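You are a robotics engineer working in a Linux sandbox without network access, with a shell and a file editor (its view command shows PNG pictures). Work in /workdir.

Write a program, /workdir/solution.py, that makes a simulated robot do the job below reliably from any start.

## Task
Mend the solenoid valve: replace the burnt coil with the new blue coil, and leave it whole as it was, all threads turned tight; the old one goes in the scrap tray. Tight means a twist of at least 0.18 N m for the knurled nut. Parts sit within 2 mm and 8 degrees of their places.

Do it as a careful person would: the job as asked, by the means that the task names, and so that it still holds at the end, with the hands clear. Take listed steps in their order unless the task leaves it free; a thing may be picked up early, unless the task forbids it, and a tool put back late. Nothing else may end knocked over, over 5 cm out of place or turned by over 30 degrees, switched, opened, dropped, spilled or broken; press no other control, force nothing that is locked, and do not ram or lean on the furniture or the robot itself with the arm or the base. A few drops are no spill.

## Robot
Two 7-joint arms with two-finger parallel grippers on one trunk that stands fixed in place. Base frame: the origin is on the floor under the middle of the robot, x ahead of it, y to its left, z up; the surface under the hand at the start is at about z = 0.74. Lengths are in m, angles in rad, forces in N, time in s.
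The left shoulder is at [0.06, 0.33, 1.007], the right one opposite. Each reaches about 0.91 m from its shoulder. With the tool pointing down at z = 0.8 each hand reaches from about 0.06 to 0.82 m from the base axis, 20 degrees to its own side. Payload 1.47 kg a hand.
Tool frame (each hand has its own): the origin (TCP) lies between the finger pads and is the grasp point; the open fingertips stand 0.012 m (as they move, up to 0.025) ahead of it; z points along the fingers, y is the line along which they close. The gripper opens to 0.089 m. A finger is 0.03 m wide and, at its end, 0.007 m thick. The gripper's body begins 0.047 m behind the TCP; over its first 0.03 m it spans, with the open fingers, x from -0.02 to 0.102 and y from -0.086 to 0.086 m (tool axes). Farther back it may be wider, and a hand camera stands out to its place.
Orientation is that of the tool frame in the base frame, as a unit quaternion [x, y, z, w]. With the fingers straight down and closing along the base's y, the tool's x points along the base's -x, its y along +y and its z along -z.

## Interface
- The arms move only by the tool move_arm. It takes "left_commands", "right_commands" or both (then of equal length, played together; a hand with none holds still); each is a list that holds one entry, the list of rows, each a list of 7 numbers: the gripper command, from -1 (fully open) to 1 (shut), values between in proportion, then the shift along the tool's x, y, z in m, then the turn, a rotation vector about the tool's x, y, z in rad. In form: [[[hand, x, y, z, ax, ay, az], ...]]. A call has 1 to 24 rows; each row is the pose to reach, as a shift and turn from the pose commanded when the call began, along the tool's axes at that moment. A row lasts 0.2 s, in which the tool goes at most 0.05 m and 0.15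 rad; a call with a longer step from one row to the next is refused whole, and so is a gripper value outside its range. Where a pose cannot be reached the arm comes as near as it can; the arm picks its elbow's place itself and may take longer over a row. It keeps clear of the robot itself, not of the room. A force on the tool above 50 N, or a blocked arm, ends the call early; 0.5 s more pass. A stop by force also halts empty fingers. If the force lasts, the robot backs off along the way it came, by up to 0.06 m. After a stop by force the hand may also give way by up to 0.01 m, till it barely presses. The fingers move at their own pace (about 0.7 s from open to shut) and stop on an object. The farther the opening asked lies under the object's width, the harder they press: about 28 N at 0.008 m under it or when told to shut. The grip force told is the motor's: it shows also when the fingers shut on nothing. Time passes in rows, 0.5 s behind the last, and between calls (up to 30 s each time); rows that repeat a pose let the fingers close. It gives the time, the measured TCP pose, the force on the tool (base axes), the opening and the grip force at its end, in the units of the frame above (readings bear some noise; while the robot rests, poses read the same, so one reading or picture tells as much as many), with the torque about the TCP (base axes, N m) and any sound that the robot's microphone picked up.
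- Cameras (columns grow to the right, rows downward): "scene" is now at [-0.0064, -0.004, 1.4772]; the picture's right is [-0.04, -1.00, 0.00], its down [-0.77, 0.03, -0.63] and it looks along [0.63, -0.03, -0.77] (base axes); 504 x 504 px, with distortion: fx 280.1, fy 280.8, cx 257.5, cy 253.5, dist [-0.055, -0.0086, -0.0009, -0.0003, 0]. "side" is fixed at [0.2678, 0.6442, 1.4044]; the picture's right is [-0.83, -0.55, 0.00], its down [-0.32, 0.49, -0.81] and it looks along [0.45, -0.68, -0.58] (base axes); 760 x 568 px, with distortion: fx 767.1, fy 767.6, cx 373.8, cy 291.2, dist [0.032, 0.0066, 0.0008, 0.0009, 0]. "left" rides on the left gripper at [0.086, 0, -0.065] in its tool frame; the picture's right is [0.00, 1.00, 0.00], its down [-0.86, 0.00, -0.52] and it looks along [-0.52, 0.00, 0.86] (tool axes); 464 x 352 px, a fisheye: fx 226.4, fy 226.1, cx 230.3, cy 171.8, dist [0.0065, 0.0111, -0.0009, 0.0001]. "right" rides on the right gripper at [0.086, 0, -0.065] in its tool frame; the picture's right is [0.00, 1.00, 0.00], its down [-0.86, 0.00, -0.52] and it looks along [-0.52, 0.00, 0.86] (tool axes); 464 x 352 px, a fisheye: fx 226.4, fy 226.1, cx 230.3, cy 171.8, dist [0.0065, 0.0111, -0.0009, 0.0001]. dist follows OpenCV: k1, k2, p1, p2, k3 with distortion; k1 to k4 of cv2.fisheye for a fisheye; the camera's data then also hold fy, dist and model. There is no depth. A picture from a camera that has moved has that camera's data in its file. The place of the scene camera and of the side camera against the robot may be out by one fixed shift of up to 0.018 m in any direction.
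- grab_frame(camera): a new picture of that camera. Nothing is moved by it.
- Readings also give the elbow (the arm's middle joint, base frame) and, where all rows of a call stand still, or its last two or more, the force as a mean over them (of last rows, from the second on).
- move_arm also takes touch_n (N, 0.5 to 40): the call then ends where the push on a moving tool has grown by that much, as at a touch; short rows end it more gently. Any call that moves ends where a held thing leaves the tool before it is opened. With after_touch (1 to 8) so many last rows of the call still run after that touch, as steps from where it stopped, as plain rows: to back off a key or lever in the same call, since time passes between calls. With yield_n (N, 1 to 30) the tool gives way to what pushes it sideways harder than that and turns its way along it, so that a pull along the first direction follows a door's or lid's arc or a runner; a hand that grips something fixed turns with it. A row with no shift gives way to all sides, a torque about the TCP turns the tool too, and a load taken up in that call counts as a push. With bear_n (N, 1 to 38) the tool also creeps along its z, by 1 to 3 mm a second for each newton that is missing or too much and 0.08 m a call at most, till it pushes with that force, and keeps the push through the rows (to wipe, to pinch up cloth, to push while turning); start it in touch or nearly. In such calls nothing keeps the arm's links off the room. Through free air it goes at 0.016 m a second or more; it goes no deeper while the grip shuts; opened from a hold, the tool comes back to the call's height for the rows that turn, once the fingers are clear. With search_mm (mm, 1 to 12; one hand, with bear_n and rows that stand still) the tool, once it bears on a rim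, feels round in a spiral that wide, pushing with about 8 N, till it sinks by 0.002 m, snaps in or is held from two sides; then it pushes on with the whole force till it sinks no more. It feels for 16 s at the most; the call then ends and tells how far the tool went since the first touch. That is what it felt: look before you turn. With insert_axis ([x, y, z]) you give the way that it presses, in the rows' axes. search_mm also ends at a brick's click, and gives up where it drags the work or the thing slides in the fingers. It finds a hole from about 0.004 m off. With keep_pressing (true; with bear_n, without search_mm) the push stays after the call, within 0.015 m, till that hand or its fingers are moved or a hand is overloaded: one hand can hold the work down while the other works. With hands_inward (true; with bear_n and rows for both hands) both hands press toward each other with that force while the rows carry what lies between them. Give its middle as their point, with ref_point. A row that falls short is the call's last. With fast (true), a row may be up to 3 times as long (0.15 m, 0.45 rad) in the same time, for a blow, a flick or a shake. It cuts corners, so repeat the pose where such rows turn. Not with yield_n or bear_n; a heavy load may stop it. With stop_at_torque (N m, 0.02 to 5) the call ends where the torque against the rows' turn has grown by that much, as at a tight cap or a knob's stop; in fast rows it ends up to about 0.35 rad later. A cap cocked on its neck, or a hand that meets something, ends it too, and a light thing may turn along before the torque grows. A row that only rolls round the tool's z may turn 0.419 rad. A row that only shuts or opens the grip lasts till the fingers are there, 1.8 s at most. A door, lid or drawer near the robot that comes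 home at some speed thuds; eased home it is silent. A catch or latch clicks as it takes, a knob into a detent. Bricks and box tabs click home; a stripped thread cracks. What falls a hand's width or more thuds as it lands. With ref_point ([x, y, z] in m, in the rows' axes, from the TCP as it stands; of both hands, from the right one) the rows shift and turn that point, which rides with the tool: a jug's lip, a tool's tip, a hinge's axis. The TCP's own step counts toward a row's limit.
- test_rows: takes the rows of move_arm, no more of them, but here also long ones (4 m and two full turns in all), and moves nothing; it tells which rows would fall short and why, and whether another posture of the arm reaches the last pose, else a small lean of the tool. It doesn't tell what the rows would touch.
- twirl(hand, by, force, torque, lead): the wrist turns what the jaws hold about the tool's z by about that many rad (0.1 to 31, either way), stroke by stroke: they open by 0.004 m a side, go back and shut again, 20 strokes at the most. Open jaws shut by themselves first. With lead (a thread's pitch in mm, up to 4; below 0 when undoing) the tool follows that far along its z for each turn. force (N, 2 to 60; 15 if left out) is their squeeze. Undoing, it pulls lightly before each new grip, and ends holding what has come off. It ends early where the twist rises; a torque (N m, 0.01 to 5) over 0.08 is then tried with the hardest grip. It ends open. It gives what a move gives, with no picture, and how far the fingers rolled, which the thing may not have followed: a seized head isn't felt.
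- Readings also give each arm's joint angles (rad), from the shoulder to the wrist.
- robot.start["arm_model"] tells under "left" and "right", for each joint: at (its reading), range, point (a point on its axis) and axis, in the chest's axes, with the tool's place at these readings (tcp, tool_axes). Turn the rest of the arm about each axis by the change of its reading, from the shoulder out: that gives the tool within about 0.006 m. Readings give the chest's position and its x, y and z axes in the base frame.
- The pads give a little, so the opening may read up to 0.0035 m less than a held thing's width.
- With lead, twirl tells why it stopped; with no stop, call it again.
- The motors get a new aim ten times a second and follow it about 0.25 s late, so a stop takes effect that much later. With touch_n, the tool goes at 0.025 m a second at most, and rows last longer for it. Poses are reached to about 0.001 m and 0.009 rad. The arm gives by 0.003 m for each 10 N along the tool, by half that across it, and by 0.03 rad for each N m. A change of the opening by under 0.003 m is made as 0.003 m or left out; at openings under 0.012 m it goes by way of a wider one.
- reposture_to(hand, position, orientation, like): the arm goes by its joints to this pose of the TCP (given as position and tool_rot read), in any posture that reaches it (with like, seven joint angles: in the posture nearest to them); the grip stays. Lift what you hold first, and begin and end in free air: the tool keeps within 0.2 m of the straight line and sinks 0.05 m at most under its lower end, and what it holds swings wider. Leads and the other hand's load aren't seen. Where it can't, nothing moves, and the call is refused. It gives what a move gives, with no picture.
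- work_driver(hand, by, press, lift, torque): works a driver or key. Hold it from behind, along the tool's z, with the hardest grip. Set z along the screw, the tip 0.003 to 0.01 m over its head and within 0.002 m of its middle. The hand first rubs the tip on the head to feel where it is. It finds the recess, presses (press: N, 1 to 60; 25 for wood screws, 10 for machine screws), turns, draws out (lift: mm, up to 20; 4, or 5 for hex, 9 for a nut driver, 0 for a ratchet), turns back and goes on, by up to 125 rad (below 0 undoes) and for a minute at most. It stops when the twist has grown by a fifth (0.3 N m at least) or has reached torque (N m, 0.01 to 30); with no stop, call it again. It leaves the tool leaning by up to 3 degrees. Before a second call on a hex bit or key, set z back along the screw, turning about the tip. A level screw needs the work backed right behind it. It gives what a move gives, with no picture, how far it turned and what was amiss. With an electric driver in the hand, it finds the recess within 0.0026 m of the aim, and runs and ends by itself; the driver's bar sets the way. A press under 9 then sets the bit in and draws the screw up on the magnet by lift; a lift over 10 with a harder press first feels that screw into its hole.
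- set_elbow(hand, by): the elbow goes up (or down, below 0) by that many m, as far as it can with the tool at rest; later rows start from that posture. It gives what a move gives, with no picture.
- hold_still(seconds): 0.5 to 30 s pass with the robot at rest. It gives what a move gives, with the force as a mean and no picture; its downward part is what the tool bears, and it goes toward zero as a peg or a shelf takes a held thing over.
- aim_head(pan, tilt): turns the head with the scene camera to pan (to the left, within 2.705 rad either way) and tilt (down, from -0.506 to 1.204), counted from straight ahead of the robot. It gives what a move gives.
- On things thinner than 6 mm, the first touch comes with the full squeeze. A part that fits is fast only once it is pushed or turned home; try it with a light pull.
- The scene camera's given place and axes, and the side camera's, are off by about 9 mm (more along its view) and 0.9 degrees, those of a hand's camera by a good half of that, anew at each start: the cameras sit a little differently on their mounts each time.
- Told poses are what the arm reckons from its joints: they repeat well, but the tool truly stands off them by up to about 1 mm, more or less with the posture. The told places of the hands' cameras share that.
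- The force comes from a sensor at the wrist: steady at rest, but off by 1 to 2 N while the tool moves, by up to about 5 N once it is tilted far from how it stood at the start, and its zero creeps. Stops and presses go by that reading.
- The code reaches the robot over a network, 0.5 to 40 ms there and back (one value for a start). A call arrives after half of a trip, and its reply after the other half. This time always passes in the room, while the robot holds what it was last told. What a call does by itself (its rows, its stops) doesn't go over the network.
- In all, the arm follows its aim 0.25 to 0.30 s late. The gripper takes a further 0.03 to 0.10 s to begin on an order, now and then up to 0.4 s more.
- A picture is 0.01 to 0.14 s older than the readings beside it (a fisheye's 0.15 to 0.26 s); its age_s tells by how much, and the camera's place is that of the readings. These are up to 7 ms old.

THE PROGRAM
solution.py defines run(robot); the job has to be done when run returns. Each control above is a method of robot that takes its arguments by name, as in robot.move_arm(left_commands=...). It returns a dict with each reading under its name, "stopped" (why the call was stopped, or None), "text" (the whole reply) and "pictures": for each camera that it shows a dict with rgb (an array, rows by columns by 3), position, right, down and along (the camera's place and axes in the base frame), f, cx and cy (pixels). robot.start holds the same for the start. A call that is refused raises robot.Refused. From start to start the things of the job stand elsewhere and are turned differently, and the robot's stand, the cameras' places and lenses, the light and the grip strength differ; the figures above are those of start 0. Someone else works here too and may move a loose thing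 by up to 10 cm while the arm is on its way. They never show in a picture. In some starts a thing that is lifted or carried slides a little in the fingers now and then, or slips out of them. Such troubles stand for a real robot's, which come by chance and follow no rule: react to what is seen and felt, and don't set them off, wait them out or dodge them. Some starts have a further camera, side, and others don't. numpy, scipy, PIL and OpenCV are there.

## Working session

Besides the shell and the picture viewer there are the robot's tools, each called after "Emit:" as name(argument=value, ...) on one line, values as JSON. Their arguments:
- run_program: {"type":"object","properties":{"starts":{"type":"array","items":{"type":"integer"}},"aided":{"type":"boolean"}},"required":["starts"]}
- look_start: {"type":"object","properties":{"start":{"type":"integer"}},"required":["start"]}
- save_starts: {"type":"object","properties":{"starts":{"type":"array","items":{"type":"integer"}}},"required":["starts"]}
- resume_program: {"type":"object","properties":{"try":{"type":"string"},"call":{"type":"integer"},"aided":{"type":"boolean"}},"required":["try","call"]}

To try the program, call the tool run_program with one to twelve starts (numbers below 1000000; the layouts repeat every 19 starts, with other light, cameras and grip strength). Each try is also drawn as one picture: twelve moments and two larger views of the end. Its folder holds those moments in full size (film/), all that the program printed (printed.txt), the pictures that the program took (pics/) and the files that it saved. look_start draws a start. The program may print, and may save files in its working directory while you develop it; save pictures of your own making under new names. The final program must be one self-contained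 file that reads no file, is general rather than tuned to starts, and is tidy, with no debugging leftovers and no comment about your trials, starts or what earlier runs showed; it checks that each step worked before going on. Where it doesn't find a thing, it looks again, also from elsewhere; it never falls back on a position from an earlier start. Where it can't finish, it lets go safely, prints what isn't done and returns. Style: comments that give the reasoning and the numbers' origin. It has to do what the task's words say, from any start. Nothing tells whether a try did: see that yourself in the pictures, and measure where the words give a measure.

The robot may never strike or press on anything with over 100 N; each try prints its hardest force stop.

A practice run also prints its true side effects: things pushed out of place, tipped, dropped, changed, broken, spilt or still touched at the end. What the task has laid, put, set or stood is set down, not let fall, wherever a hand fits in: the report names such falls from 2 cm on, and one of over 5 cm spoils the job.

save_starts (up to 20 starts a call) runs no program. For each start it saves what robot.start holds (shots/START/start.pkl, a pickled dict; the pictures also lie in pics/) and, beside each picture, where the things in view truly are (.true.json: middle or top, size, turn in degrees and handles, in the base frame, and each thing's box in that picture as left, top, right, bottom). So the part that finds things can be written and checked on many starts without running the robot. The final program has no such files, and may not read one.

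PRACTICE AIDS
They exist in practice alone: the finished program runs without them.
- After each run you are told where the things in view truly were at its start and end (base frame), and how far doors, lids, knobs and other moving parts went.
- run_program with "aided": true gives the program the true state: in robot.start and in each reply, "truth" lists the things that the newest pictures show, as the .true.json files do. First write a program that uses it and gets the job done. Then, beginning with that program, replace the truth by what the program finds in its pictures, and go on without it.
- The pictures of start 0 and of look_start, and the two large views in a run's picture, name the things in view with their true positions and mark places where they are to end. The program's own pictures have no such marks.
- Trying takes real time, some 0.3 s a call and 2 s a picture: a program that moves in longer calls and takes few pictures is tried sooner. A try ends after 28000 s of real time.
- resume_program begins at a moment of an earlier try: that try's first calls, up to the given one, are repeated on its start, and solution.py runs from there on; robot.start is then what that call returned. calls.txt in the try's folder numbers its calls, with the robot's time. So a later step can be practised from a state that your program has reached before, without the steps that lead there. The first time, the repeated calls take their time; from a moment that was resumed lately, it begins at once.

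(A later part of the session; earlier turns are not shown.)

```bash
cd /workdir; cat src/a_vision.py
```

```text
"""Mend the solenoid valve: swap its burnt coil for the new blue one.

The valve has two stems. Each carries a coil and a seal ring; a bridge lies across both and two
knurled nuts hold it down. Nuts, bridge and the burnt coil's ring are laid on the table, the
burnt coil goes into the scrap tray, and all is put back in reverse order around the new coil.

The fits leave about a millimetre, less than the cameras' told places are good for. So each hand
camera is first calibrated on the two nuts, and each part is measured before it is taken and again
in the fingers. Lengths are in m, angles in rad, places in the base frame.
"""
from collections import namedtuple
from functools import lru_cache
from itertools import product

import cv2
import numpy as np
from scipy import ndimage
from scipy.optimize import least_squares, minimize
from scipy.spatial import ConvexHull
from scipy.spatial.transform import Rotation

PI = np.pi
DEGREE = PI / 180
UP = np.array([0.0, 0.0, 1.0])

# The valve's measures; heights count from the table.
STEM_GAP = 0.072
BODY_TOP = 0.040
STUD_TOP = 0.100
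PITCH = 0.00125  # an M8 thread


class Mishap(Exception):
    """A step went wrong in a way that a new look and a new try may put right."""


class Stuck(Exception):
    """The job cannot go on."""


def wrap(angle):
    return (angle + PI) % (2 * PI) - PI


def heading(angle):
    return np.array([np.cos(angle), np.sin(angle), 0.0])


def spin(angle):
    return np.c_[heading(angle), heading(angle + PI / 2), UP]


def direction(vector):
    return np.arctan2(vector[1], vector[0])


def apart(a, b):
    """The distance of two places as seen from above."""
    return np.hypot(a[0] - b[0], a[1] - b[1])


def at_height(place, z):
    return np.array([place[0], place[1], z])


# ---------------------------------------------------------------------------------- seeing

# For each colour: a mix of red, green and blue that is high for it but not for grey or the table;
# its ranges of log(red / green) and log(blue / green), which shading leaves alone; its brightest green.
COLOURS = {
    'brass': ((0, 1, -1), (-0.12, 0.6), (-9, -0.6), 999),
    'red': ((1, -1, 0), (0.5, 9), (-0.5, 0.4), 999),
    'blue': ((-0.5, -0.5, 1), (-9, 0), (0.22, 9), 999),
    'green': ((-1.3, 1, -0.1), (-9, -0.42), (-9, -0.1), 999),
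    'brown': ((1, -0.6, -0.6), (0.08, 0.5), (-0.6, -0.03), 80),
    'table': ((-1, 1, 0), (-0.33, -0.04), (-0.25, 0.02), 999),
}
TABLE_RGB = 100 * np.exp([-0.15, 0, -0.11])  # the table's green under a light that leaves paper white

# The part of the table that is searched and mapped, as a grid of cells.
CELL = 0.0025
GRID = np.dstack(np.meshgrid(np.arange(0.2, 1.0, CELL), np.arange(-0.6, 0.7, CELL), 0.0, indexing='ij'))


def tint(rgb, colour):
    """How much of a colour there is. Gamma is undone, so that blur does not shift an edge."""
    return (rgb / 100) ** 2.2 @ np.float32(COLOURS[colour][0])


def matches(rgb, colour):
    _, reds, blues, brightest = COLOURS[colour]
    red, green, blue = np.moveaxis(np.log(rgb + 1), -1, 0)
    lit = (rgb.max(-1) > 14) & (rgb[..., 1] < brightest)  # darker pixels are mostly grain
    return lit & (reds[0] < red - green) & (red - green < reds[1]) & (blues[0] < blue - green) & (blue - green < blues[1])


def white_balance(table_pixels):
    """Gains that undo a camera's colour cast, from pixels that mostly show the table."""
    return np.float32(TABLE_RGB / np.maximum(np.median(table_pixels.reshape(-1, 3), axis=0), 1))


def told_axes(picture):
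    return np.c_[picture['right'], picture['down'], picture['along']]


def cells(places):
    """The grid's indices for places."""
    index = np.rint((np.asarray(places)[..., :2] - GRID[0, 0, :2]) / CELL).astype(int)
    return tuple(np.moveaxis(np.clip(index, 0, np.array(GRID.shape[:2]) - 1), -1, 0))


class Shot:
    """A picture, with the place and axes (right, down, along) of the camera that took it."""

    def __init__(self, picture, gain, position, axes):
        self.lens, self.position, self.axes = picture, np.array(position), axes
        self.rgb = picture['rgb'].astype(np.float32) * gain

    def pixels(self, points):
        x, y, z = np.moveaxis((points - self.position) @ self.axes, -1, 0)
        k = self.lens['dist']
        off_axis = np.hypot(x, y) + 1e-12
        angle = np.arctan2(off_axis, z)
        if self.lens['model'] == 'fisheye':
            scale = angle * np.polyval([*k[3::-1], 1], angle ** 2) / off_axis
            u, v = x * scale, y * scale
        else:
            scale = np.tan(np.minimum(angle, 1.1)) / off_axis  # farther out the lens model folds back
            x, y = x * scale, y * scale
            r2 = x * x + y * y
            scale = np.polyval([k[4], k[1], k[0], 1], r2) + 2 * (k[2] * y + k[3] * x)
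            u, v = x * scale + k[3] * r2, y * scale + k[2] * r2
        return np.stack([self.lens['f'] * u + self.lens['cx'], self.lens['fy'] * v + self.lens['cy']], -1)

    def sample(self, points):
        """The colours seen towards a 2-d array of points; black outside the picture."""
        return cv2.remap(self.rgb, self.pixels(points).astype(np.float32), None, cv2.INTER_LINEAR)

    def onto(self, points, z):
        """Where the lines of sight through the points meet the height z."""
        sight = points - self.position
        return self.position + sight * (z - self.position[2]) / sight[..., 2:]

    def patches(self, colour, z, least):
        """Patches of a colour, taken to lie at height z: (middle, area, direction of the long side)."""
        mask = matches(self.sample(GRID + z * UP), colour).astype(np.uint8)
        mask = cv2.morphologyEx(mask, cv2.MORPH_CLOSE, np.ones((3, 3), np.uint8))
        found = []
        for contour in cv2.findContours(mask.T.copy(), cv2.RETR_EXTERNAL, cv2.CHAIN_APPROX_NONE)[0]:
            area = (cv2.contourArea(contour) + len(contour) / 2) * CELL ** 2
            if area > least:
                middle, sides, angle = cv2.minAreaRect(contour)
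                place = at_height(GRID[0, 0, :2] + CELL * np.array(middle), z)
                found.append((place, area, angle * DEGREE + (sides[1] > sides[0]) * PI / 2))
        return sorted(found, key=lambda patch: -patch[1])


def rim(radius, z, wall=0.0, x=0.0):
    """Edge points of a round top face, or of a hole in it if the radius is negative.

    A row is the point, its level normal away from the material, and how far down the outline
    moves where the wall under the edge faces the camera (0 if the edge itself stays distinct).
    """
    outward = np.array([heading(a) for a in np.arange(48) * PI / 24])
    return np.c_[abs(radius) * outward + [x, 0, z], np.sign(radius) * outward, np.full(48, wall)]


def side(start, end, z, wall, count):
    """Edge points, as in rim, along a straight side that has the material on its left."""
    normal = heading(direction(np.subtract(end, start)) - PI / 2)
    return np.array([[*point, z, *normal, wall] for point in np.linspace(start, end, count)])


def cylinder(radius, zs):
    return np.array([at_height(radius * heading(a), z) for a in np.arange(16) * PI / 8 for z in zs])


def box(xs, ys, zs):
    return np.array(list(product(xs, ys, zs)))


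class Part:
    """What a kind of part looks like and where it can be held, in its own axes.

    Their origin is its foot, the middle of its underside.
    """

    def __init__(self, colour, edges, solids, period, tips, grips, shut=0.0):
        self.colour, self.edges, self.solids = colour, np.vstack(edges), solids
        self.period = period  # the turn after which it looks the same; 0 if it is round
        self.tips = tips  # the fingertips' height when it stands upright and is held by its first grip
        self.grips = grips  # (point, line along which the fingers close or None for any diameter, width)
        self.shut = shut  # the opening asked to hold it; at 0 the jaws press hardest
        self.width, self.face = grips[0][2], self.edges[0, 2]  # it is found by the face at that height
        lattice = np.mgrid[-0.06:0.06:0.002, -0.02:0.021:0.002, 0:0.05:0.002].reshape(3, -1).T
        inside = [np.all(np.c_[lattice, np.ones(len(lattice))] @ ConvexHull(solid).equations.T < 1e-6, axis=1) for solid in solids]
        self.points = np.vstack([lattice[np.any(inside, axis=0)], *solids])
        self.middle, self.radius = self.points.mean(0), np.linalg.norm(self.points[:, :2], axis=1).max()

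    def outline(self, shot, foot, yaw):
        points, normals = foot + self.edges[:, :3] @ spin(yaw).T, self.edges[:, 3:6] @ spin(yaw).T
        facing = np.sum((shot.position - points) * normals, axis=1) > 0
        return points - np.outer(facing * self.edges[:, 6], UP), normals

    def search(self, shot, foot, span, yaws):
        """The best match of the upright part's outline within span of foot, to 1 mm: (score, foot, yaw)."""
        z, step = foot[2] + self.face, 0.001
        half = int(1.1 * self.radius / step) + 15
        n = int(span / step) + half
        i, j = np.mgrid[-n:n + 1, -n:n + 1]
        rgb = shot.sample(at_height(foot, z) + step * np.dstack([i, j, 0 * i]))
        level, mask = np.maximum(tint(rgb, self.colour), 0), matches(rgb, self.colour).astype(np.float32)
        best = (-np.inf, foot, yaws[0])
        for yaw in yaws:
            points, normals = self.outline(shot, foot, yaw)
            inner, outer = bands = np.zeros((2, 2 * half + 1, 2 * half + 1), np.float32)
            for band, shift in zip(bands, (-0.0015, 0.0015)):
                index = np.rint((shot.onto(points + shift * normals, z) - foot)[:, :2] / step).astype(int) + half
                np.add.at(band, tuple(np.clip(index, 0, 2 * half).T), 1 / len(index))
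            inside, outside, share = (cv2.matchTemplate(image, band, cv2.TM_CCORR)
                                      for image, band in ((level, inner), (level, outer), (mask, inner)))
            score = share * (inside - outside) / (inside + 0.01)
            a, b = np.unravel_index(score.argmax(), score.shape)
            if score[a, b] > best[0]:
                best = (score[a, b], foot + step * np.array([a + half - n, b + half - n, 0]), yaw)
        return best

    def refine(self, shot, foot, yaw, may_turn):
        """Fits the outline to the picture's edges: (share of it that fits, foot, yaw)."""
        steps, rows = np.linspace(-0.003, 0.003, 61), np.arange(len(self.edges))
        swell = 0.0  # sharpening and glare move all edges outward or inward alike
        stiffness = np.array([0.01, 0.01, 0.0003 if may_turn else 100, 1]) ** 2
        for reach in (0.0015, 0.001, 0.0007, 0.0007):
            points, normals = self.outline(shot, foot, yaw)
            rgb = shot.sample(points[:, None] + normals[:, None] * (steps + swell)[:, None])
            level = tint(rgb, self.colour)
            fall = -ndimage.gaussian_filter1d(level, 3, axis=1, order=1)
            edge = np.argmax(fall * np.exp(-(steps / reach) ** 2 / 8), axis=1)
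            inner, outer = (rows, np.maximum(edge - 12, 0)), (rows, np.minimum(edge + 12, 60))
            contrast = (level[inner] - level[outer]) / max(np.median(level[:, 15]), 0.005)
            distinct = matches(rgb[inner], self.colour) * np.clip(2 * contrast, 0, 1)
            # How far each edge point moves along its normal with x, y, yaw and swell.
            effect = np.c_[normals[:, :2], np.cross(points - foot, normals)[:, 2], 1 + 0 * rows]
            change = np.zeros(4)
            for _ in range(6):
                weight = distinct / (1 + (2 * (steps[edge] - effect @ change) / reach) ** 2) ** 2
                change = np.linalg.solve(effect.T * weight @ effect + np.diag(stiffness),
                                         effect.T * weight @ steps[edge] - stiffness * [0, 0, 0, swell])
            foot, yaw, swell = foot + at_height(change, 0), yaw + change[2], swell + change[3]
        return weight.mean(), foot, yaw

    def measure(self, shot, foot, yaw, span, swing=0.0):
        """The upright part within span and swing of a guess, at the guess's height; None if there is none."""
        count = int(min(swing, self.period / 2) / (4 * DEGREE))
        score, foot, yaw = self.search(shot, foot, span, yaw + 4 * DEGREE * np.arange(-count, count + 1))
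        share, foot, yaw = self.refine(shot, foot, yaw, count > 0)
        return Sighting(foot, yaw, score * share) if score > 0.3 and share > 0.2 else None

    def measure_height(self, shot, foot, yaw):
        """As measure, for a part that is on the upright line through foot, at a height within 15 mm.

        Seen at a slant, a change of height looks like a shift towards the camera or away from it.
        """
        for span in (0.015, 0.003, 0.003):
            seen = self.measure(shot, foot, yaw, span)
            if not seen:
                return None
            sight = foot + self.face * UP - shot.position
            foot = foot - UP * sight[2] * ((seen.foot - foot) @ sight) / (sight[:2] @ sight[:2])
        return seen

    def find_pose(self, shots, middle):
        """Any pose near middle, by how well the part covers its colour in all shots: (overlap, foot, axes)."""
        windows = []
        for shot in shots:
            zoom = 32 * np.linalg.norm(middle - shot.position) / (shot.lens['f'] * (self.radius + 0.004))
            origin = 48 - zoom * shot.pixels(middle)
            rgb = cv2.warpAffine(shot.rgb, np.c_[zoom * np.eye(2), origin], (96, 96))
            windows.append((shot, zoom, origin, ndimage.binary_fill_holes(ndimage.binary_closing(matches(rgb, self.colour), iterations=2))))
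        centres = [(shot, (np.array(ndimage.center_of_mass(mask))[::-1] - origin) / zoom) for shot, zoom, origin, mask in windows if mask.any()]
        if len(centres) > 1:
            middle = least_squares(lambda place: np.ravel([shot.pixels(place) - centre for shot, centre in centres]), middle, loss='soft_l1').x

        def pose(change, seed):  # a shift, a turn about z and, if given, about y and x; a unit is 1 mm or 0.05 rad
            axes = Rotation.from_rotvec(0.05 * np.r_[change[3:], 0, 0][2::-1]).as_matrix() @ seed
            return middle + 0.001 * change[:3] - axes @ self.middle, axes

        def misfit(change, seed):
            (foot, axes), overlaps = pose(change, seed), []
            for shot, zoom, origin, mask in windows:
                drawn = np.zeros((96, 96), np.uint8)
                for solid in self.solids:
                    corners = np.int32(16 * (zoom * shot.pixels(foot + solid @ axes.T) + origin))
                    cv2.fillConvexPoly(drawn, cv2.convexHull(corners), 1, shift=4)
                overlaps.append(np.sum(mask & drawn) / max(np.sum(mask | drawn), 1))
            return 1 - np.mean(overlaps)

        def improve(change, seed, rounds):
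            simplex = change + np.vstack([0 * change, 4 * np.eye(len(change))])
            found = minimize(misfit, change, (seed,), 'Nelder-Mead', options=dict(initial_simplex=simplex, maxfev=rounds))
            return found.fun, found.x, seed

        # It most likely lies square, on any of its six sides. A slant has to fit clearly better.
        square = []
        for face in Rotation.from_rotvec(PI / 2 * np.array([(0, 0, 0), (2, 0, 0), (1, 0, 0), (-1, 0, 0), (0, 1, 0), (0, -1, 0)])).as_matrix():
            seeds = sorted((spin(yaw) @ face for yaw in np.arange(24) * PI / 12), key=lambda seed: misfit(np.zeros(4), seed))
            square += [improve(np.zeros(4), seed, 120) for seed in seeds[:2]]
        square.sort(key=lambda fit: fit[0])
        slanted = [improve(np.r_[change, 0, 0], seed, 300) for _, change, seed in square[:6]]
        least, change, seed = min(square + slanted, key=lambda fit: fit[0] + 0.04 * (len(fit[1]) > 4))
        return 1 - least, *pose(change, seed)


Sighting = namedtuple('Sighting', 'foot yaw quality')


def coil(colour):
    """A coil is 39 mm across, less the chamfer of its top; its connector points along its own x."""
    connector = [side((0.021, -0.008), (0.031, -0.008), 0.019, 0.017, 12), side((0.031, 0.008), (0.021, 0.008), 0.019, 0.017, 12),
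                 side((0.0325, -0.006), (0.0325, 0.006), 0.019, 0.017, 8)]
    return Part(colour, [rim(0.0184, 0.042), rim(-0.0074, 0.042), *connector],
                [cylinder(0.0195, (0, 0.042)), box((0.018, 0.0325), (-0.008, 0.008), (0.002, 0.019))],
                2 * PI, 0.024, [((0, 0, z), None, 0.039) for z in (0.021, 0.031, 0.011)])


def bridge():
    """Its plate is 112 by 34 mm; the handle hides the middle of the long sides."""
    half = [rim(-0.005, 0.005, x=STEM_GAP / 2), side((0.018, -0.017), (0.048, -0.017), 0.005, 0.005, 12),
            side((0.056, -0.009), (0.056, 0.009), 0.005, 0.005, 12), side((0.048, 0.017), (0.018, 0.017), 0.005, 0.005, 12)]
    return Part('red', half + [edges * [-1, -1, 1, -1, -1, 1, 1] for edges in half],
                [box((-0.056, 0.056), (-0.017, 0.017), (0, 0.005)), box((-0.007, 0.007), (-0.017, 0.017), (0.005, 0.023))], PI, 0.008,
                [((0, y, 0.016), (1, 0, 0), 0.014) for y in (0, -0.01, 0.01)] + [((x, 0, 0.0025), (0, 1, 0), 0.034) for x in (0, -0.035, 0.035)])


# A nut stands on a narrow collar under its knurl. The rubber ring is pinched lightly, so that it stays round.
NUT = Part('brass', [rim(0.0135, 0.016), rim(-0.0046, 0.016)], [cylinder(0.0135, (0.004, 0.016)), cylinder(0.0088, (0, 0.004))],
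           0, 0.003, [((0, 0, 0.010), None, 0.028)])
UPTURNED_NUT = Part('brass', [rim(-0.0046, 0.016), rim(0.0088, 0.016), rim(0.0135, 0.012)], NUT.solids, 0, 0.003, NUT.grips)
RING = Part('green', [rim(0.0135, 0.005, 0.004), rim(-0.007, 0.005)], [cylinder(0.0135, (0, 0.005))],
            0, 0.0008, [((0, 0, 0.0025), None, 0.028)], shut=0.0255)
BRIDGE, NEW_COIL, OLD_COIL = bridge(), coil('blue'), coil('brown')

# The stack on a stem, from the body up.
RING_SEAT = BODY_TOP + NEW_COIL.face
BRIDGE_SEAT = RING_SEAT + RING.face
NUT_SEAT = BRIDGE_SEAT + BRIDGE.face
NUT_TOP = NUT_SEAT + NUT.face


def find_nuts(shot, z):
    """The tops, at height z, of two brass patches a stem gap apart with red between them.

    The leaflet's drawings of the valve are smaller than life, so they do not pass.
    """
    patches = [place for place, area, _ in shot.patches('brass', z, 0.0002) if area < 0.0015]
    for k, a in enumerate(patches):
        for b in patches[:k]:
            between = np.linspace(a, b, 21)[None, 7:14]
            if abs(apart(a, b) - STEM_GAP) < 0.012 and matches(shot.sample(between), 'red').mean() > 0.5:
                return np.array(sorted([a, b], key=lambda place: place[1]))
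    return None
```

```bash
cd /workdir; cat src/b_motion.py src/c_bench.py
```

```text
# ---------------------------------------------------------------------------------- moving

WIDEST = 0.089
NEAREST, REACH = 0.26, 0.638  # of Arm.stretch; the elbow is straight at 0.649


def hand_axes(yaw, tilt=0.0):
    """The tool's axes with the fingers down. At yaw 0 they close along y, the camera towards the
    robot. Tilt turns them about the line along which they close; above 0 it raises the camera."""
    cos, sin = np.cos(tilt), np.sin(tilt)
    return spin(yaw) @ [[-cos, 0, -sin], [0, 1, 0], [sin, 0, -cos]]


def fingertips(opening):
    """How far the tips stand ahead of the TCP: 12 mm when open, 25 mm at most, on 55 mm links."""
    return np.sqrt(0.055 ** 2 - (opening / 2 - 0.009) ** 2) - 0.030


@lru_cache
def finger_points(opening):
    """Points, in the tool's axes, of the fingers and their links."""
    tip, inner = fingertips(opening), opening / 2
    profile = [(inner, tip), (inner + 0.007, tip), (inner, tip - 0.012), (inner + 0.013, tip - 0.012), (inner, tip - 0.025),
               *((y, tip - 0.04) for y in inner + np.linspace(0.015, 0.035, 4))]
    return np.array([(x, y * sign, z) for x in np.linspace(-0.015, 0.015, 7) for y, z in profile for sign in (-1, 1)])


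# The gripper's body with its camera, as the maker gives it, and the wrist behind it.
BODY_POINTS = np.vstack([box(np.linspace(-0.02, 0.102, 16), np.linspace(-0.086, 0.086, 22), [-0.047]),
                         box((-0.02, 0.102), np.linspace(-0.086, 0.086, 12), [-0.077]), cylinder(0.05, np.linspace(-0.08, -0.24, 7))])


class Arm:
    """One arm with its camera. Rows count from the commanded pose, so that pose is kept here."""

    def __init__(self, robot, side):
        self.robot, self.side, self.reading = robot, side, robot.start
        self.inward = -1 if side == 'left' else 1
        self.shoulder = np.array(robot.start['chest position']) + robot.start['arm_model'][side]['point'][0]
        self.opening, self.parked = WIDEST, False
        self.held = self.held_width = self.offset = self.turn = None  # see attach
        self.gain = self.stems = None
        picture = robot.start['pictures'][side]
        # The camera's place from the TCP and the turn to add to its told axes, both in those axes.
        self.told_mount = np.r_[told_axes(picture).T @ (picture['position'] - self.read('position')), 0, 0, 0]
        self.mount = self.told_mount
        self.rebase()

    def read(self, name):
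        return np.array(self.reading[f'{self.side}_{name}'])[()]

    def set_pose(self, place, axes):
        self.place, self.axes = place, axes
        if self.held:
            self.held.foot, self.held.axes = place + axes @ self.offset, axes @ self.turn

    def rebase(self):
        """Takes the measured pose for the commanded one."""
        self.set_pose(self.read('position'), Rotation.from_quat(self.read('tool_rot')).as_matrix())
        by_wrist = self.bearing(self.place) + PI - self.inward * self.read('joint angles')[6]
        self.yaw = by_wrist + wrap(direction(self.axes[:, 1]) - PI / 2 - by_wrist)
        self.tilt = np.arctan2(self.axes[2, 0], -self.axes[2, 2])

    def attach(self, thing):
        """From now on the thing rides with the hand: notes its foot and its axes in the tool's axes."""
        self.held, self.held_width = thing, self.read('grip_width')
        self.offset, self.turn = (thing.foot - self.place) @ self.axes, self.axes.T @ thing.axes

    def points(self):
        """The hand and what it holds, in the tool's axes."""
        if self.held:
            return np.vstack([finger_points(self.held_width), BODY_POINTS, self.offset + self.held.part.points[::-9] @ self.turn.T])
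        return np.vstack([finger_points(self.opening), BODY_POINTS])

    def bearing(self, place):
        return direction(place - self.shoulder)

    def roll(self, place, yaw):
        """Yaw counted from the arm's own plane. The wrist's stop lies within 25 degrees of 0."""
        return (yaw - self.bearing(place)) % (2 * PI)

    def unwound(self, place, yaw):
        """The same yaw, counted so that turning to it does not cross the wrist's stop."""
        return self.bearing(place) + self.roll(place, yaw)

    def awkwardness(self, place, yaw):
        """0 with the camera on the inner side of the arm, where the posture is easiest."""
        return abs(self.roll(place, yaw) - PI - self.inward * PI / 2)

    def stretch(self, place, yaw=0.0, tilt=0.0):
        """From shoulder to wrist, which lies 0.247 behind the TCP and 0.076 off the fingers' line."""
        span = (place - self.shoulder) @ hand_axes(yaw, tilt)
        return np.hypot(span[..., 2] - 0.247, np.hypot(span[..., 0], span[..., 1]) - 0.076)

    def reaches(self, place, yaw, tilt=0.0):
        """The wrist is singular where the fingers line up with the forearm, which hangs the steeper
        the nearer the wrist is. So they may tilt freely to the side, but outward only far out."""
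        stretch, outward = self.stretch(place, yaw, tilt), hand_axes(yaw, tilt)[:, 2] @ heading(self.bearing(place))
        return abs(self.roll(place, yaw) - PI) <= 141 * DEGREE and NEAREST + max(outward, 0) / 1.7 <= stretch <= REACH

    def within_reach(self, place, yaw=0.0, tilt=0.0):
        """The place itself, or the nearest one at its height that the arm reaches."""
        for _ in range(300):
            stretch = self.stretch(place, yaw, tilt)
            if NEAREST <= stretch <= REACH:
                break
            place = place + 0.002 * np.sign(NEAREST - stretch) * heading(self.bearing(place))
        return place

    def play(self, poses, **options):
        """Runs through poses (opening, place, yaw, tilt); True if a touch or twist asked for ended it."""
        rows = []
        for opening, place, yaw, tilt in poses:
            turn = Rotation.from_matrix(self.axes.T @ hand_axes(yaw, tilt)).as_rotvec()
            rows.append(np.r_[np.clip(1 - 2 * opening / WIDEST, -1, 1), (place - self.place) @ self.axes, turn].tolist())
        self.reading = self.robot.move_arm(**{f'{self.side}_commands': [rows]}, **options)
        self.opening, place, self.yaw, self.tilt = poses[-1]
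        self.set_pose(place, hand_axes(self.yaw, self.tilt))
        self.parked, stopped = False, self.reading['stopped']
        turn = Rotation.from_matrix(self.axes).inv() * Rotation.from_quat(self.read('tool_rot'))
        short = np.linalg.norm(self.read('position') - place) > 0.008 or turn.magnitude() > 0.07
        if stopped or short or 'bear_n' in options:
            self.rebase()
        if self.held and (self.read('grip_width') < self.held_width - 0.004 or 'left the tool' in (stopped or '')):
            thing, self.held = self.held, None
            raise thing.went_astray('slipped out of the fingers')
        if (stopped or short) and not options:
            raise Mishap(f'the {self.side} arm did not get where it was sent')
        return bool(stopped)

    def follow(self, stations, rest=0, **options):
        """Goes straight from one pose (x, y, z, yaw, tilt) to the next, in rows of at most 40 mm
        and 0.135 rad, and stays at the last for rest rows."""
        steps = [np.r_[self.place, self.yaw, self.tilt]]
        for station in stations:
            way = station - steps[-1]
            count = int(max(np.linalg.norm(way[:3]) / 0.04, np.linalg.norm(way[3:]) / 0.135)) + 1
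            steps += list(np.linspace(steps[-1], station, count + 1)[1:])
        poses = [(self.opening, step[:3], step[3], step[4]) for step in steps[1:] + rest * steps[-1:]]
        return any(self.play(poses[k:k + 24], **options) for k in range(0, len(poses), 24))

    def move(self, place, yaw=None, tilt=None, **options):
        return self.follow([np.r_[place, self.yaw if yaw is None else yaw, self.tilt if tilt is None else tilt]], **options)

    def settle(self, place, yaw, tilt=0.0):
        """Goes to a pose and takes out what play in the joints and long ways have left: to 0.3 mm."""
        for _ in range(4):
            self.move(place, yaw, tilt, rest=2)
            self.rebase()
            if np.linalg.norm(self.place - place) < 0.0003 and np.hypot(self.yaw - yaw, self.tilt - tilt) < 0.005:
                return
        if np.linalg.norm(self.place - place) > 0.002:
            raise Mishap(f'the {self.side} arm fell short')

    def rise(self, by, force):
        """Moves straight up (or down) until it feels that force; True if it did."""
        return self.move(self.place + by * UP, touch_n=force)

    def grip(self, opening):
        self.play([(opening, self.place, self.yaw, self.tilt)])

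    def park(self):
        """Goes high and to its own side, out of the scene camera's view. The elbow is brought up
        into the arm's plane: only from there does the first joint allow the whole table."""
        place = at_height(self.shoulder + [0.39, -0.02 * self.inward, 0], 1.06)
        turn = Rotation.from_matrix(hand_axes(self.bearing(place) + PI + self.inward * PI / 2))
        self.reading = self.robot.reposture_to(hand=self.side, position=place.tolist(), orientation=turn.as_quat().tolist(),
                                               like=[-0.05, -0.30, 0, 2.08, 0, 1.36, -PI / 2])
        self.rebase()
        self.parked = True

    def snap(self):
        """A picture and the TCP's place. Two still rows outlast the picture's age."""
        self.move(self.place, rest=1)
        self.rebase()
        picture = self.robot.grab_frame(camera=self.side)['pictures'][self.side]
        if self.gain is None:
            self.gain = white_balance(picture['rgb'][20:150, 60:-60])
        return picture, self.place

    def camera(self, picture, place, mount):
        axes = told_axes(picture)
        return place + axes @ mount[:3], axes @ Rotation.from_rotvec(mount[3:]).as_matrix()

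    def shot(self, picture, place):
        return Shot(picture, self.gain, *self.camera(picture, place, self.mount))

    def look(self):
        return self.shot(*self.snap())

    def calibrate(self, snaps, z):
        """Fits the camera's mount and the stems' places so that all pictures show the nuts' tops,
        at height z, on the stems. Returns the number of sightings that agree to 1 mm."""
        sightings = []
        for picture, place in snaps:
            shot = self.shot(picture, place)
            for k, stem in enumerate(self.stems):
                seen = NUT.measure(shot, at_height(stem, z - NUT.face), 0.0, 0.025)
                if seen:
                    sightings.append((picture, place, k, (seen.foot + NUT.face * UP - shot.position) @ shot.axes))

        def misses(unknowns):
            found = []
            for picture, place, k, sight in sightings:
                position, axes = self.camera(picture, place, unknowns[:6])
                sight = axes @ sight
                found.append((position + sight * (z - position[2]) / sight[2])[:2] - unknowns[6:].reshape(2, 2)[k])
            return np.reshape(found, (-1, 2))

        def residuals(unknowns):
            # Each term is divided by its likely error; the mount's is the one the maker states.
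            return np.r_[misses(unknowns).ravel() / 0.0003, (unknowns[:6] - self.told_mount) / np.repeat([0.006, 0.01], 3),
                         (apart(unknowns[6:8], unknowns[8:]) - STEM_GAP) / 0.0002]

        best = least_squares(residuals, np.r_[self.mount, self.stems[:, :2].ravel()], loss='soft_l1', x_scale=0.001).x
        self.mount, self.stems = best[:6], np.c_[best[6:].reshape(2, 2), [0, 0]]
        return np.sum(np.linalg.norm(misses(best), axis=1) < 0.001)


# ---------------------------------------------------------------------------------- the bench

TRAY_FLOOR, TRAY_RIM, TRAY_EXTENT = 0.004, 0.030, np.array([0.075, 0.055])
ALL_ROUND = np.arange(24) * 15 * DEGREE
LOOKOUTS = [np.array([x, y, 0]) for x, y in ((0.62, 0.1), (0.62, -0.2), (0.42, -0.15), (0.42, 0.15), (0.58, 0.38))]


class Thing:
    """One part of the valve and what is known of its pose."""

    def __init__(self, name, part, shares, level):
        self.name, self.part = name, part
        self.shares, self.level = np.array(shares), level  # its seat: a mix of the stems' places, and a height
        self.foot, self.axes = np.zeros(3), np.eye(3)
        self.seated = False
        self.lost = False  # it may lie anywhere, and any way up

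    @property
    def yaw(self):
        return direction(self.axes[:, 0])

    @property
    def upright(self):
        return self.axes[2, 2] > np.cos(20 * DEGREE)

    def points(self):
        return self.foot + self.part.points @ self.axes.T

    def stand(self, foot, yaw):
        self.foot, self.axes = foot, spin(yaw)

    def turn_over(self):
        """Takes it to lie the other way up, with its first grip where it was."""
        self.foot = self.foot + 2 * self.axes @ self.part.grips[0][0]
        self.axes = self.axes * [1, -1, -1]

    def went_astray(self, how):
        self.seated, self.lost = False, True
        return Mishap(f'the {self.name} {how}')


def footprint(middle, yaw, extent):
    """The grid's cells that a box covers."""
    along, across, _ = np.moveaxis(np.abs((GRID - at_height(middle, 0)) @ spin(yaw)), -1, 0)
    return (along < extent[0]) & (across < extent[1])


class Bench:
    """Knows what stands where, finds it with the cameras, and moves the hands over it."""

    def __init__(self, robot):
        self.robot = robot
        self.arms = [Arm(robot, 'left'), Arm(robot, 'right')]
        self.table = 0.74  # as the task gives it, until a touch tells it better
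        self.scene_gain, self.scene_shift = None, np.zeros(3)
        self.leaflet, self.valve = np.zeros((2, *GRID.shape[:2]))  # heights of what does not move
        self.bare = np.ones(GRID.shape[:2], bool)
        self.things, self.tray = [], None

    def relief(self, things):
        """A map of how high these things stand over the table."""
        heights = np.zeros(GRID.shape[:2])
        for points in map(Thing.points, things):
            np.maximum.at(heights, cells(points), points[:, 2] - self.table)
        return heights

    def heights(self, without=None):
        """A map of how high all stands that is known and in no hand."""
        held = [arm.held for arm in self.arms]
        heights = self.relief([thing for thing in self.things if thing is not without and thing not in held])
        if self.tray:
            rim_cells = footprint(*self.tray, TRAY_EXTENT + 0.002) & ~footprint(*self.tray, TRAY_EXTENT - 0.007)
            heights = np.maximum(heights, TRAY_RIM * rim_cells)
        return np.max([ndimage.maximum_filter(heights, 3), self.leaflet, self.valve], axis=0)

    def clearance(self, heights, points, place, yaw, tilt=0.0):
        """How far points that ride with the tool are above the map at a pose."""
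        points = place + points @ hand_axes(yaw, tilt).T
        return np.min(points[:, 2] - self.table - heights[cells(points)])

    def airspace(self):
        """A map of the heights that a moving hand keeps: 12 mm beside and 15 mm above all that is
< truncated lines 304-316 >
...    lower a part is carried, the less harm a slip does. On the way the fingers point down."""
        start, end = np.r_[arm.place, arm.yaw, arm.tilt], np.r_[place, arm.unwound(place, yaw), tilt]
        corners, way = [start, np.r_[start[:4], 0], np.r_[end[:4], 0], end], [start]
        for a, b in zip(corners, corners[1:]):
            legs = int(np.ceil(max(apart(a, b) / 0.03, np.linalg.norm(b[3:] - a[3:]) / 0.125) - 0.1))
            way += [np.r_[arm.within_reach(pose[:3], *pose[3:]), pose[3:]] for pose in np.linspace(a, b, 3 * legs + 1)[1:]]
        airspace, points = self.airspace(), arm.points()
        needed = [pose[2] - self.clearance(airspace, points, pose[:3], *pose[3:]) for pose in way]
        stations = []
        for k in range(0, len(way), 3):
            spot = at_height(way[k], max(way[k][2], *needed[max(k - 3, 0):]))
            stations.append(np.r_[arm.within_reach(spot, *way[k][3:]), way[k][3:]])
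        arm.follow(stations if np.allclose(stations[-1], end) else stations + [end])

    def park(self, arm):
        if not arm.parked:
            self.cross(arm, arm.within_reach(at_height(arm.place - 0.05 * heading(arm.bearing(arm.place)), self.table + 0.28)), arm.yaw)
            arm.park()

    def nearest(self, place):
        return min(self.arms, key=lambda arm: arm.stretch(place))

    # ------------------------------------------------------------------------------ looking

    def lookout(self, arm, airspace, place, height, yaw):
        """The nearest place to one at that height where the hand may be."""
        spot = arm.within_reach(at_height(place, self.table + height))
        return arm.within_reach(spot - min(self.clearance(airspace, arm.points(), spot, yaw), 0) * UP)

    def look_down(self, arm, place, height=0.16):
        """A picture of a place from nearly straight above, where nothing hides or leans over it."""
        airspace, poses = self.airspace(), []
        for yaw in ALL_ROUND:
            wanted = at_height(place + 0.06 * heading(yaw), self.table + height)  # the camera is 86 mm out
            spot = self.lookout(arm, airspace, wanted, height, yaw)
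            if arm.reaches(spot, yaw):
                effort = abs(arm.unwound(spot, yaw) - arm.yaw) + arm.awkwardness(spot, yaw)
                poses.append((100 * np.linalg.norm(spot - wanted) + effort, tuple(spot), yaw))
        _, spot, yaw = min(poses)
        self.travel(arm, np.array(spot), yaw)
        return arm.look()

    def look_round(self, arm, place, height):
        """Pictures of a place from four sides."""
        airspace, shots = self.airspace(), []
        yaws = arm.bearing(place) + DEGREE * np.array([55, 138, 222, 305])
        for yaw in yaws if arm.roll(arm.place, arm.yaw) < PI else yaws[::-1]:
            self.travel(arm, self.lookout(arm, airspace, place - 0.02 * heading(yaw), height, yaw), yaw)
            shots.append(arm.look())
        return shots

    def overview(self):
        """A picture from the head, with the arms out of the way."""
        for arm in self.arms:
            self.park(arm)
        picture = self.robot.grab_frame(camera='scene')['pictures']['scene']
        pose = picture['position'] + self.scene_shift, told_axes(picture)
        if self.scene_gain is None:
            self.scene_gain = white_balance(Shot(picture, 1, *pose).sample(GRID[40:200, 120:400] + self.table * UP))
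        return Shot(picture, self.scene_gain, *pose)

    def sweep(self, first=None):
        """Pictures of the whole table, one after the other: from the head, then from the hands."""
        yield first or self.overview()
        for place in LOOKOUTS:
            yield self.look_down(self.nearest(at_height(place, self.table)), place, 0.26)

    # ------------------------------------------------------------------------------ getting to know the bench

    def survey(self):
        """Finds the valve, calibrates both hand cameras on it, and maps it."""
        for arm in self.arms:
            arm.grip(WIDEST)
            arm.park()
        scene = self.overview()
        self.map_table(scene)
        stems = next((tops for shot in self.sweep(scene) if (tops := find_nuts(shot, self.table + NUT_TOP)) is not None), None)
        if stems is None:
            raise Stuck('the valve was not found')
        self.valve = NUT_TOP * footprint(stems.mean(0), 0, (0.04, 0.08))
        self.arms.sort(key=lambda arm: arm.stretch(stems.mean(0)))
        arm = self.arms[0]
        snaps = self.learn_camera(arm, stems)
        self.feel_height(arm)
        arm.calibrate(snaps, self.table + NUT_TOP)
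        self.learn_camera(self.arms[1], arm.stems)
        self.middle = at_height(arm.stems.mean(0), self.table)
        seen = find_nuts(scene, self.table + NUT_TOP)
        if seen is not None:
            self.scene_shift = at_height(self.middle - seen.mean(0), 0)
        scene.position += self.scene_shift
        self.map_table(scene)
        self.map_valve(arm, [arm.shot(*snap) for snap in snaps])

    def map_table(self, scene):
        """Notes where the table is bare, and the leaflet, a white sheet that rises 1.75 in 1."""
        rgb = scene.sample(GRID + self.table * UP)
        white = (rgb.min(-1) > 125).astype(np.uint8)
        self.bare = matches(rgb, 'table') & (white == 0)
        white = cv2.morphologyEx(white, cv2.MORPH_CLOSE, np.ones((9, 9), np.uint8))
        white = cv2.morphologyEx(white, cv2.MORPH_OPEN, np.ones((33, 33), np.uint8))
        sheet = np.zeros_like(white)
        for contour in cv2.findContours(white, cv2.RETR_EXTERNAL, cv2.CHAIN_APPROX_SIMPLE)[0]:
            if GRID[contour[..., 1].max(), 0, 0] > 0.9:  # it stands at the back
                cv2.fillConvexPoly(sheet, cv2.convexHull(contour), 1)
        self.leaflet = np.minimum(1.75 * CELL * ndimage.distance_transform_edt(ndimage.maximum_filter(sheet, 5)), 0.28)

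    def learn_camera(self, arm, stems):
        """Looks at the nuts from all round and from two heights, and calibrates the arm's camera."""
        arm.stems, snaps = stems * [1, 1, 0], []
        for height, roll in ((0.22, 40), (0.155, 40), (0.155, 115), (0.155, 200), (0.155, 295), (0.22, 250), (0.22, 130), (0.16, 75)):
            place = arm.within_reach(at_height(arm.stems.mean(0), self.table + height))
            self.travel(arm, place, arm.bearing(place) - arm.inward * roll * DEGREE)
            snaps.append(arm.snap())
            if len(snaps) == 1 and (seen := find_nuts(arm.shot(*snaps[0]), self.table + NUT_TOP)) is not None:
                arm.stems = seen
            agreed = arm.calibrate(snaps, self.table + NUT_TOP)
        if agreed < 6:
            raise Mishap(f'the {arm.side} camera could not be calibrated')
        return snaps

    def nut_yaw(self, arm):
        """The hand's yaw at a nut: the fingers close across the line of the stems."""
        line, place = direction(arm.stems[1] - arm.stems[0]), arm.stems.mean(0)
        return arm.unwound(place, min((line, line + PI), key=lambda yaw: arm.awkwardness(place, yaw)))

    def feel_height(self, arm):
        """Touches the top of a nut, which gives the table's height as this arm reckons it."""
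        opening = NUT.width / 2
        place = at_height(min(arm.stems, key=arm.stretch), self.table + NUT_TOP + fingertips(opening) + 0.02)
        arm.grip(opening)
        self.travel(arm, place, self.nut_yaw(arm))
        arm.settle(place, arm.yaw)
        if not arm.rise(-0.04, 3):
            raise Mishap('the nut is not where it was seen')
        self.table = arm.place[2] - fingertips(opening) - NUT_TOP
        arm.move(place)
        arm.grip(WIDEST)

    def map_valve(self, arm, shots):
        """Tells the burnt coil, and the way that the connectors point, by where it is brownest."""
        def warmth(stem, yaw, distance, z):
            points = at_height(stem, self.table + BODY_TOP) + box([distance], np.linspace(-0.005, 0.005, 5), [z]) @ spin(yaw).T
            rgb = np.vstack([shot.sample(points[None])[0] for shot in shots if (shot.position - points[2]) @ heading(yaw) > 0.03] or [np.ones((1, 3))])
            return np.median(np.log((rgb[:, 0] + 1) / (rgb[:, 2] + 1)))

        line = direction(arm.stems[1] - arm.stems[0])
        sides = line - PI / 2, line + PI / 2
        walls = [sum(warmth(stem, yaw, 0.0195, 0.024) for yaw in sides) for stem in arm.stems]
        if np.ptp(walls) < 0.15:
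            raise Mishap('neither coil looks burnt')
        burnt, sound = np.eye(2)[np.argsort(walls)[::-1]]
        self.facing = max(sides, key=lambda yaw: warmth(burnt @ arm.stems, yaw, 0.028, 0.019))
        # Its mounting strip, its body, and the studs.
        self.valve = np.max([0.012 * footprint(self.middle, self.facing, (0.015, 0.105)),
                             BODY_TOP * footprint(self.middle + 0.005 * heading(self.facing), self.facing, (0.036, 0.08)),
                             *(STUD_TOP * footprint(stem, 0, (0.007, 0.007)) for stem in arm.stems)], axis=0)
        self.nuts = [Thing('nut', NUT, shares, NUT_SEAT) for shares in np.eye(2)]
        self.bridge = Thing('bridge', BRIDGE, (0.5, 0.5), BRIDGE_SEAT)
        self.ring = Thing('seal ring', RING, burnt, RING_SEAT)
        self.old_coil = Thing('burnt coil', OLD_COIL, burnt, BODY_TOP)
        self.new_coil = Thing('new coil', NEW_COIL, burnt, BODY_TOP)
        self.things = [*self.nuts, self.bridge, self.ring, self.old_coil,
                       Thing('other coil', OLD_COIL, sound, BODY_TOP), Thing('other ring', RING, sound, RING_SEAT)]
        for thing in self.things:
            thing.stand(*self.seat(arm, thing))
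            thing.seated = True

    def seat(self, arm, thing):
        """The foot and yaw that a part has on the valve, as this arm reckons them."""
        across = direction(arm.stems[1] - arm.stems[0]) + PI / 2
        yaw = across - PI / 2 if thing.part is BRIDGE else across + PI * (np.cos(across - self.facing) < 0)
        return at_height(thing.shares @ arm.stems, self.table + thing.level), yaw

    def find_tray(self, arm=None):
        """Finds the scrap tray, the only red patch of its size; with an arm, from above by its camera."""
        def seen_in(shot):
            patches = shot.patches('red', self.table + 0.8 * TRAY_RIM, 0.006)
            if patches:
                self.tray = patches[0][0], patches[0][2]
            return patches and patches[0][1] > 0.85 * 4 * np.prod(TRAY_EXTENT)

        if arm and any(seen_in(self.look_down(arm, self.tray[0], 0.22)) for _ in range(3)):
            return
        if not any(seen_in(shot) for shot in self.sweep()):
            raise Stuck('the scrap tray was not found')

    def in_tray(self, thing):
        return footprint(*self.tray, TRAY_EXTENT - 0.012)[cells(thing.points().mean(0))]

    # ------------------------------------------------------------------------------ finding a part

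    def lookalikes(self, thing):
        """The cells where its colour shows without it: on the leaflet, and on things of the same colour."""
        taken = self.relief([other for other in self.things if other is not thing and other.part.colour == thing.part.colour]) > 0
        if thing.part.colour == 'red':
            taken |= footprint(*self.tray, TRAY_EXTENT)
        return ndimage.maximum_filter(taken, 3) | (self.leaflet > 0.03)

    def candidates(self, thing, shot):
        """Places on the table where one picture shows a patch that may be the part, nearest first."""
        size, lookalikes = np.prod(np.ptp(thing.part.points[:, :2], axis=0)), self.lookalikes(thing)
        places = [at_height(place, self.table) for place, area, _ in shot.patches(thing.part.colour, self.table + thing.part.face, 0.15 * size)
                  if area < 3 * size and not lookalikes[cells(place)]]
        return sorted(places, key=lambda place: apart(place, thing.foot))

    def locate(self, thing, arm):
        """Measures a part that stands on the table, from right above it. Someone may have moved it."""
        for _ in range(3):
            shot = self.look_down(arm, thing.foot)
            guesses = [(thing.foot, 0.008)] + [(place, 0.025) for place in self.candidates(thing, shot)[:3]]
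            sightings = (thing.part.measure(shot, guess, thing.yaw, span, PI) for guess, span in guesses)
            seen = max(filter(None, sightings), key=lambda seen: seen.quality, default=None)
            if not seen:
                raise thing.went_astray('is not where it was left')
            moved = apart(seen.foot, thing.foot)
            thing.stand(seen.foot, seen.yaw)
            if moved < 0.03:
                return

    def blobs(self, thing, shots, place):
        """The middles of spaces near a place that have the part's colour from at least three sides."""
        window = tuple(slice(max(index - 90, 0), index + 90) for index in cells(place))
        space = GRID[window] + UP * (self.table + np.arange(0.003, 0.125, 0.005))[:, None, None, None]
        votes = np.array([sum(matches(shot.sample(layer), thing.part.colour).astype(int) for shot in shots) for layer in space])
        labels, _ = ndimage.label((votes >= 3) & ~self.lookalikes(thing)[window])
        sizes = np.bincount(labels.ravel())
        least = 0.1 * len(thing.part.points)  # half its volume, since a cell holds four of its points
        middles = [np.average(space[labels == k], axis=0, weights=votes[labels == k] - 2.9) for k in np.flatnonzero(sizes > least)[1:]]
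        return sorted(middles, key=lambda middle: apart(middle, place))

    def search(self, thing):
        """Finds a lost part and how it lies: first round where it was lost, then all over the table."""
        for place in (thing.foot, *LOOKOUTS):
            place = at_height(place, self.table)
            for middle in self.blobs(thing, self.look_round(self.nearest(place), place, 0.22), place)[:3]:
                shots = self.look_round(self.nearest(middle), middle, middle[2] - self.table + 0.1)
                overlap, foot, axes = thing.part.find_pose(shots, middle)
                if overlap > 0.55:
                    thing.foot, thing.axes = foot, axes
                    return self.tell_sides(thing, shots)
        raise Stuck(f'the {thing.name} was not found')

    def tell_sides(self, thing, shots):
        """A flat nut or ring has the same outline either way up. For the ring it does not matter;
        of the nut, the edges tell whether its collar is on top."""
        def quality(part, foot):
            return sum(seen.quality for shot in shots if (seen := part.measure(shot, foot, 0.0, 0.006)))

        flat = abs(thing.axes[2, 2]) > 0.8
        if thing.axes[2, 2] < 0 and (thing.part is RING or thing.part is NUT and flat):
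            thing.turn_over()
        if thing.part is NUT and flat:
            knurl = thing.foot + 0.010 * thing.axes[:, 2]
            if quality(UPTURNED_NUT, knurl - 0.006 * UP) > quality(NUT, knurl - 0.010 * UP):
                thing.turn_over()
```

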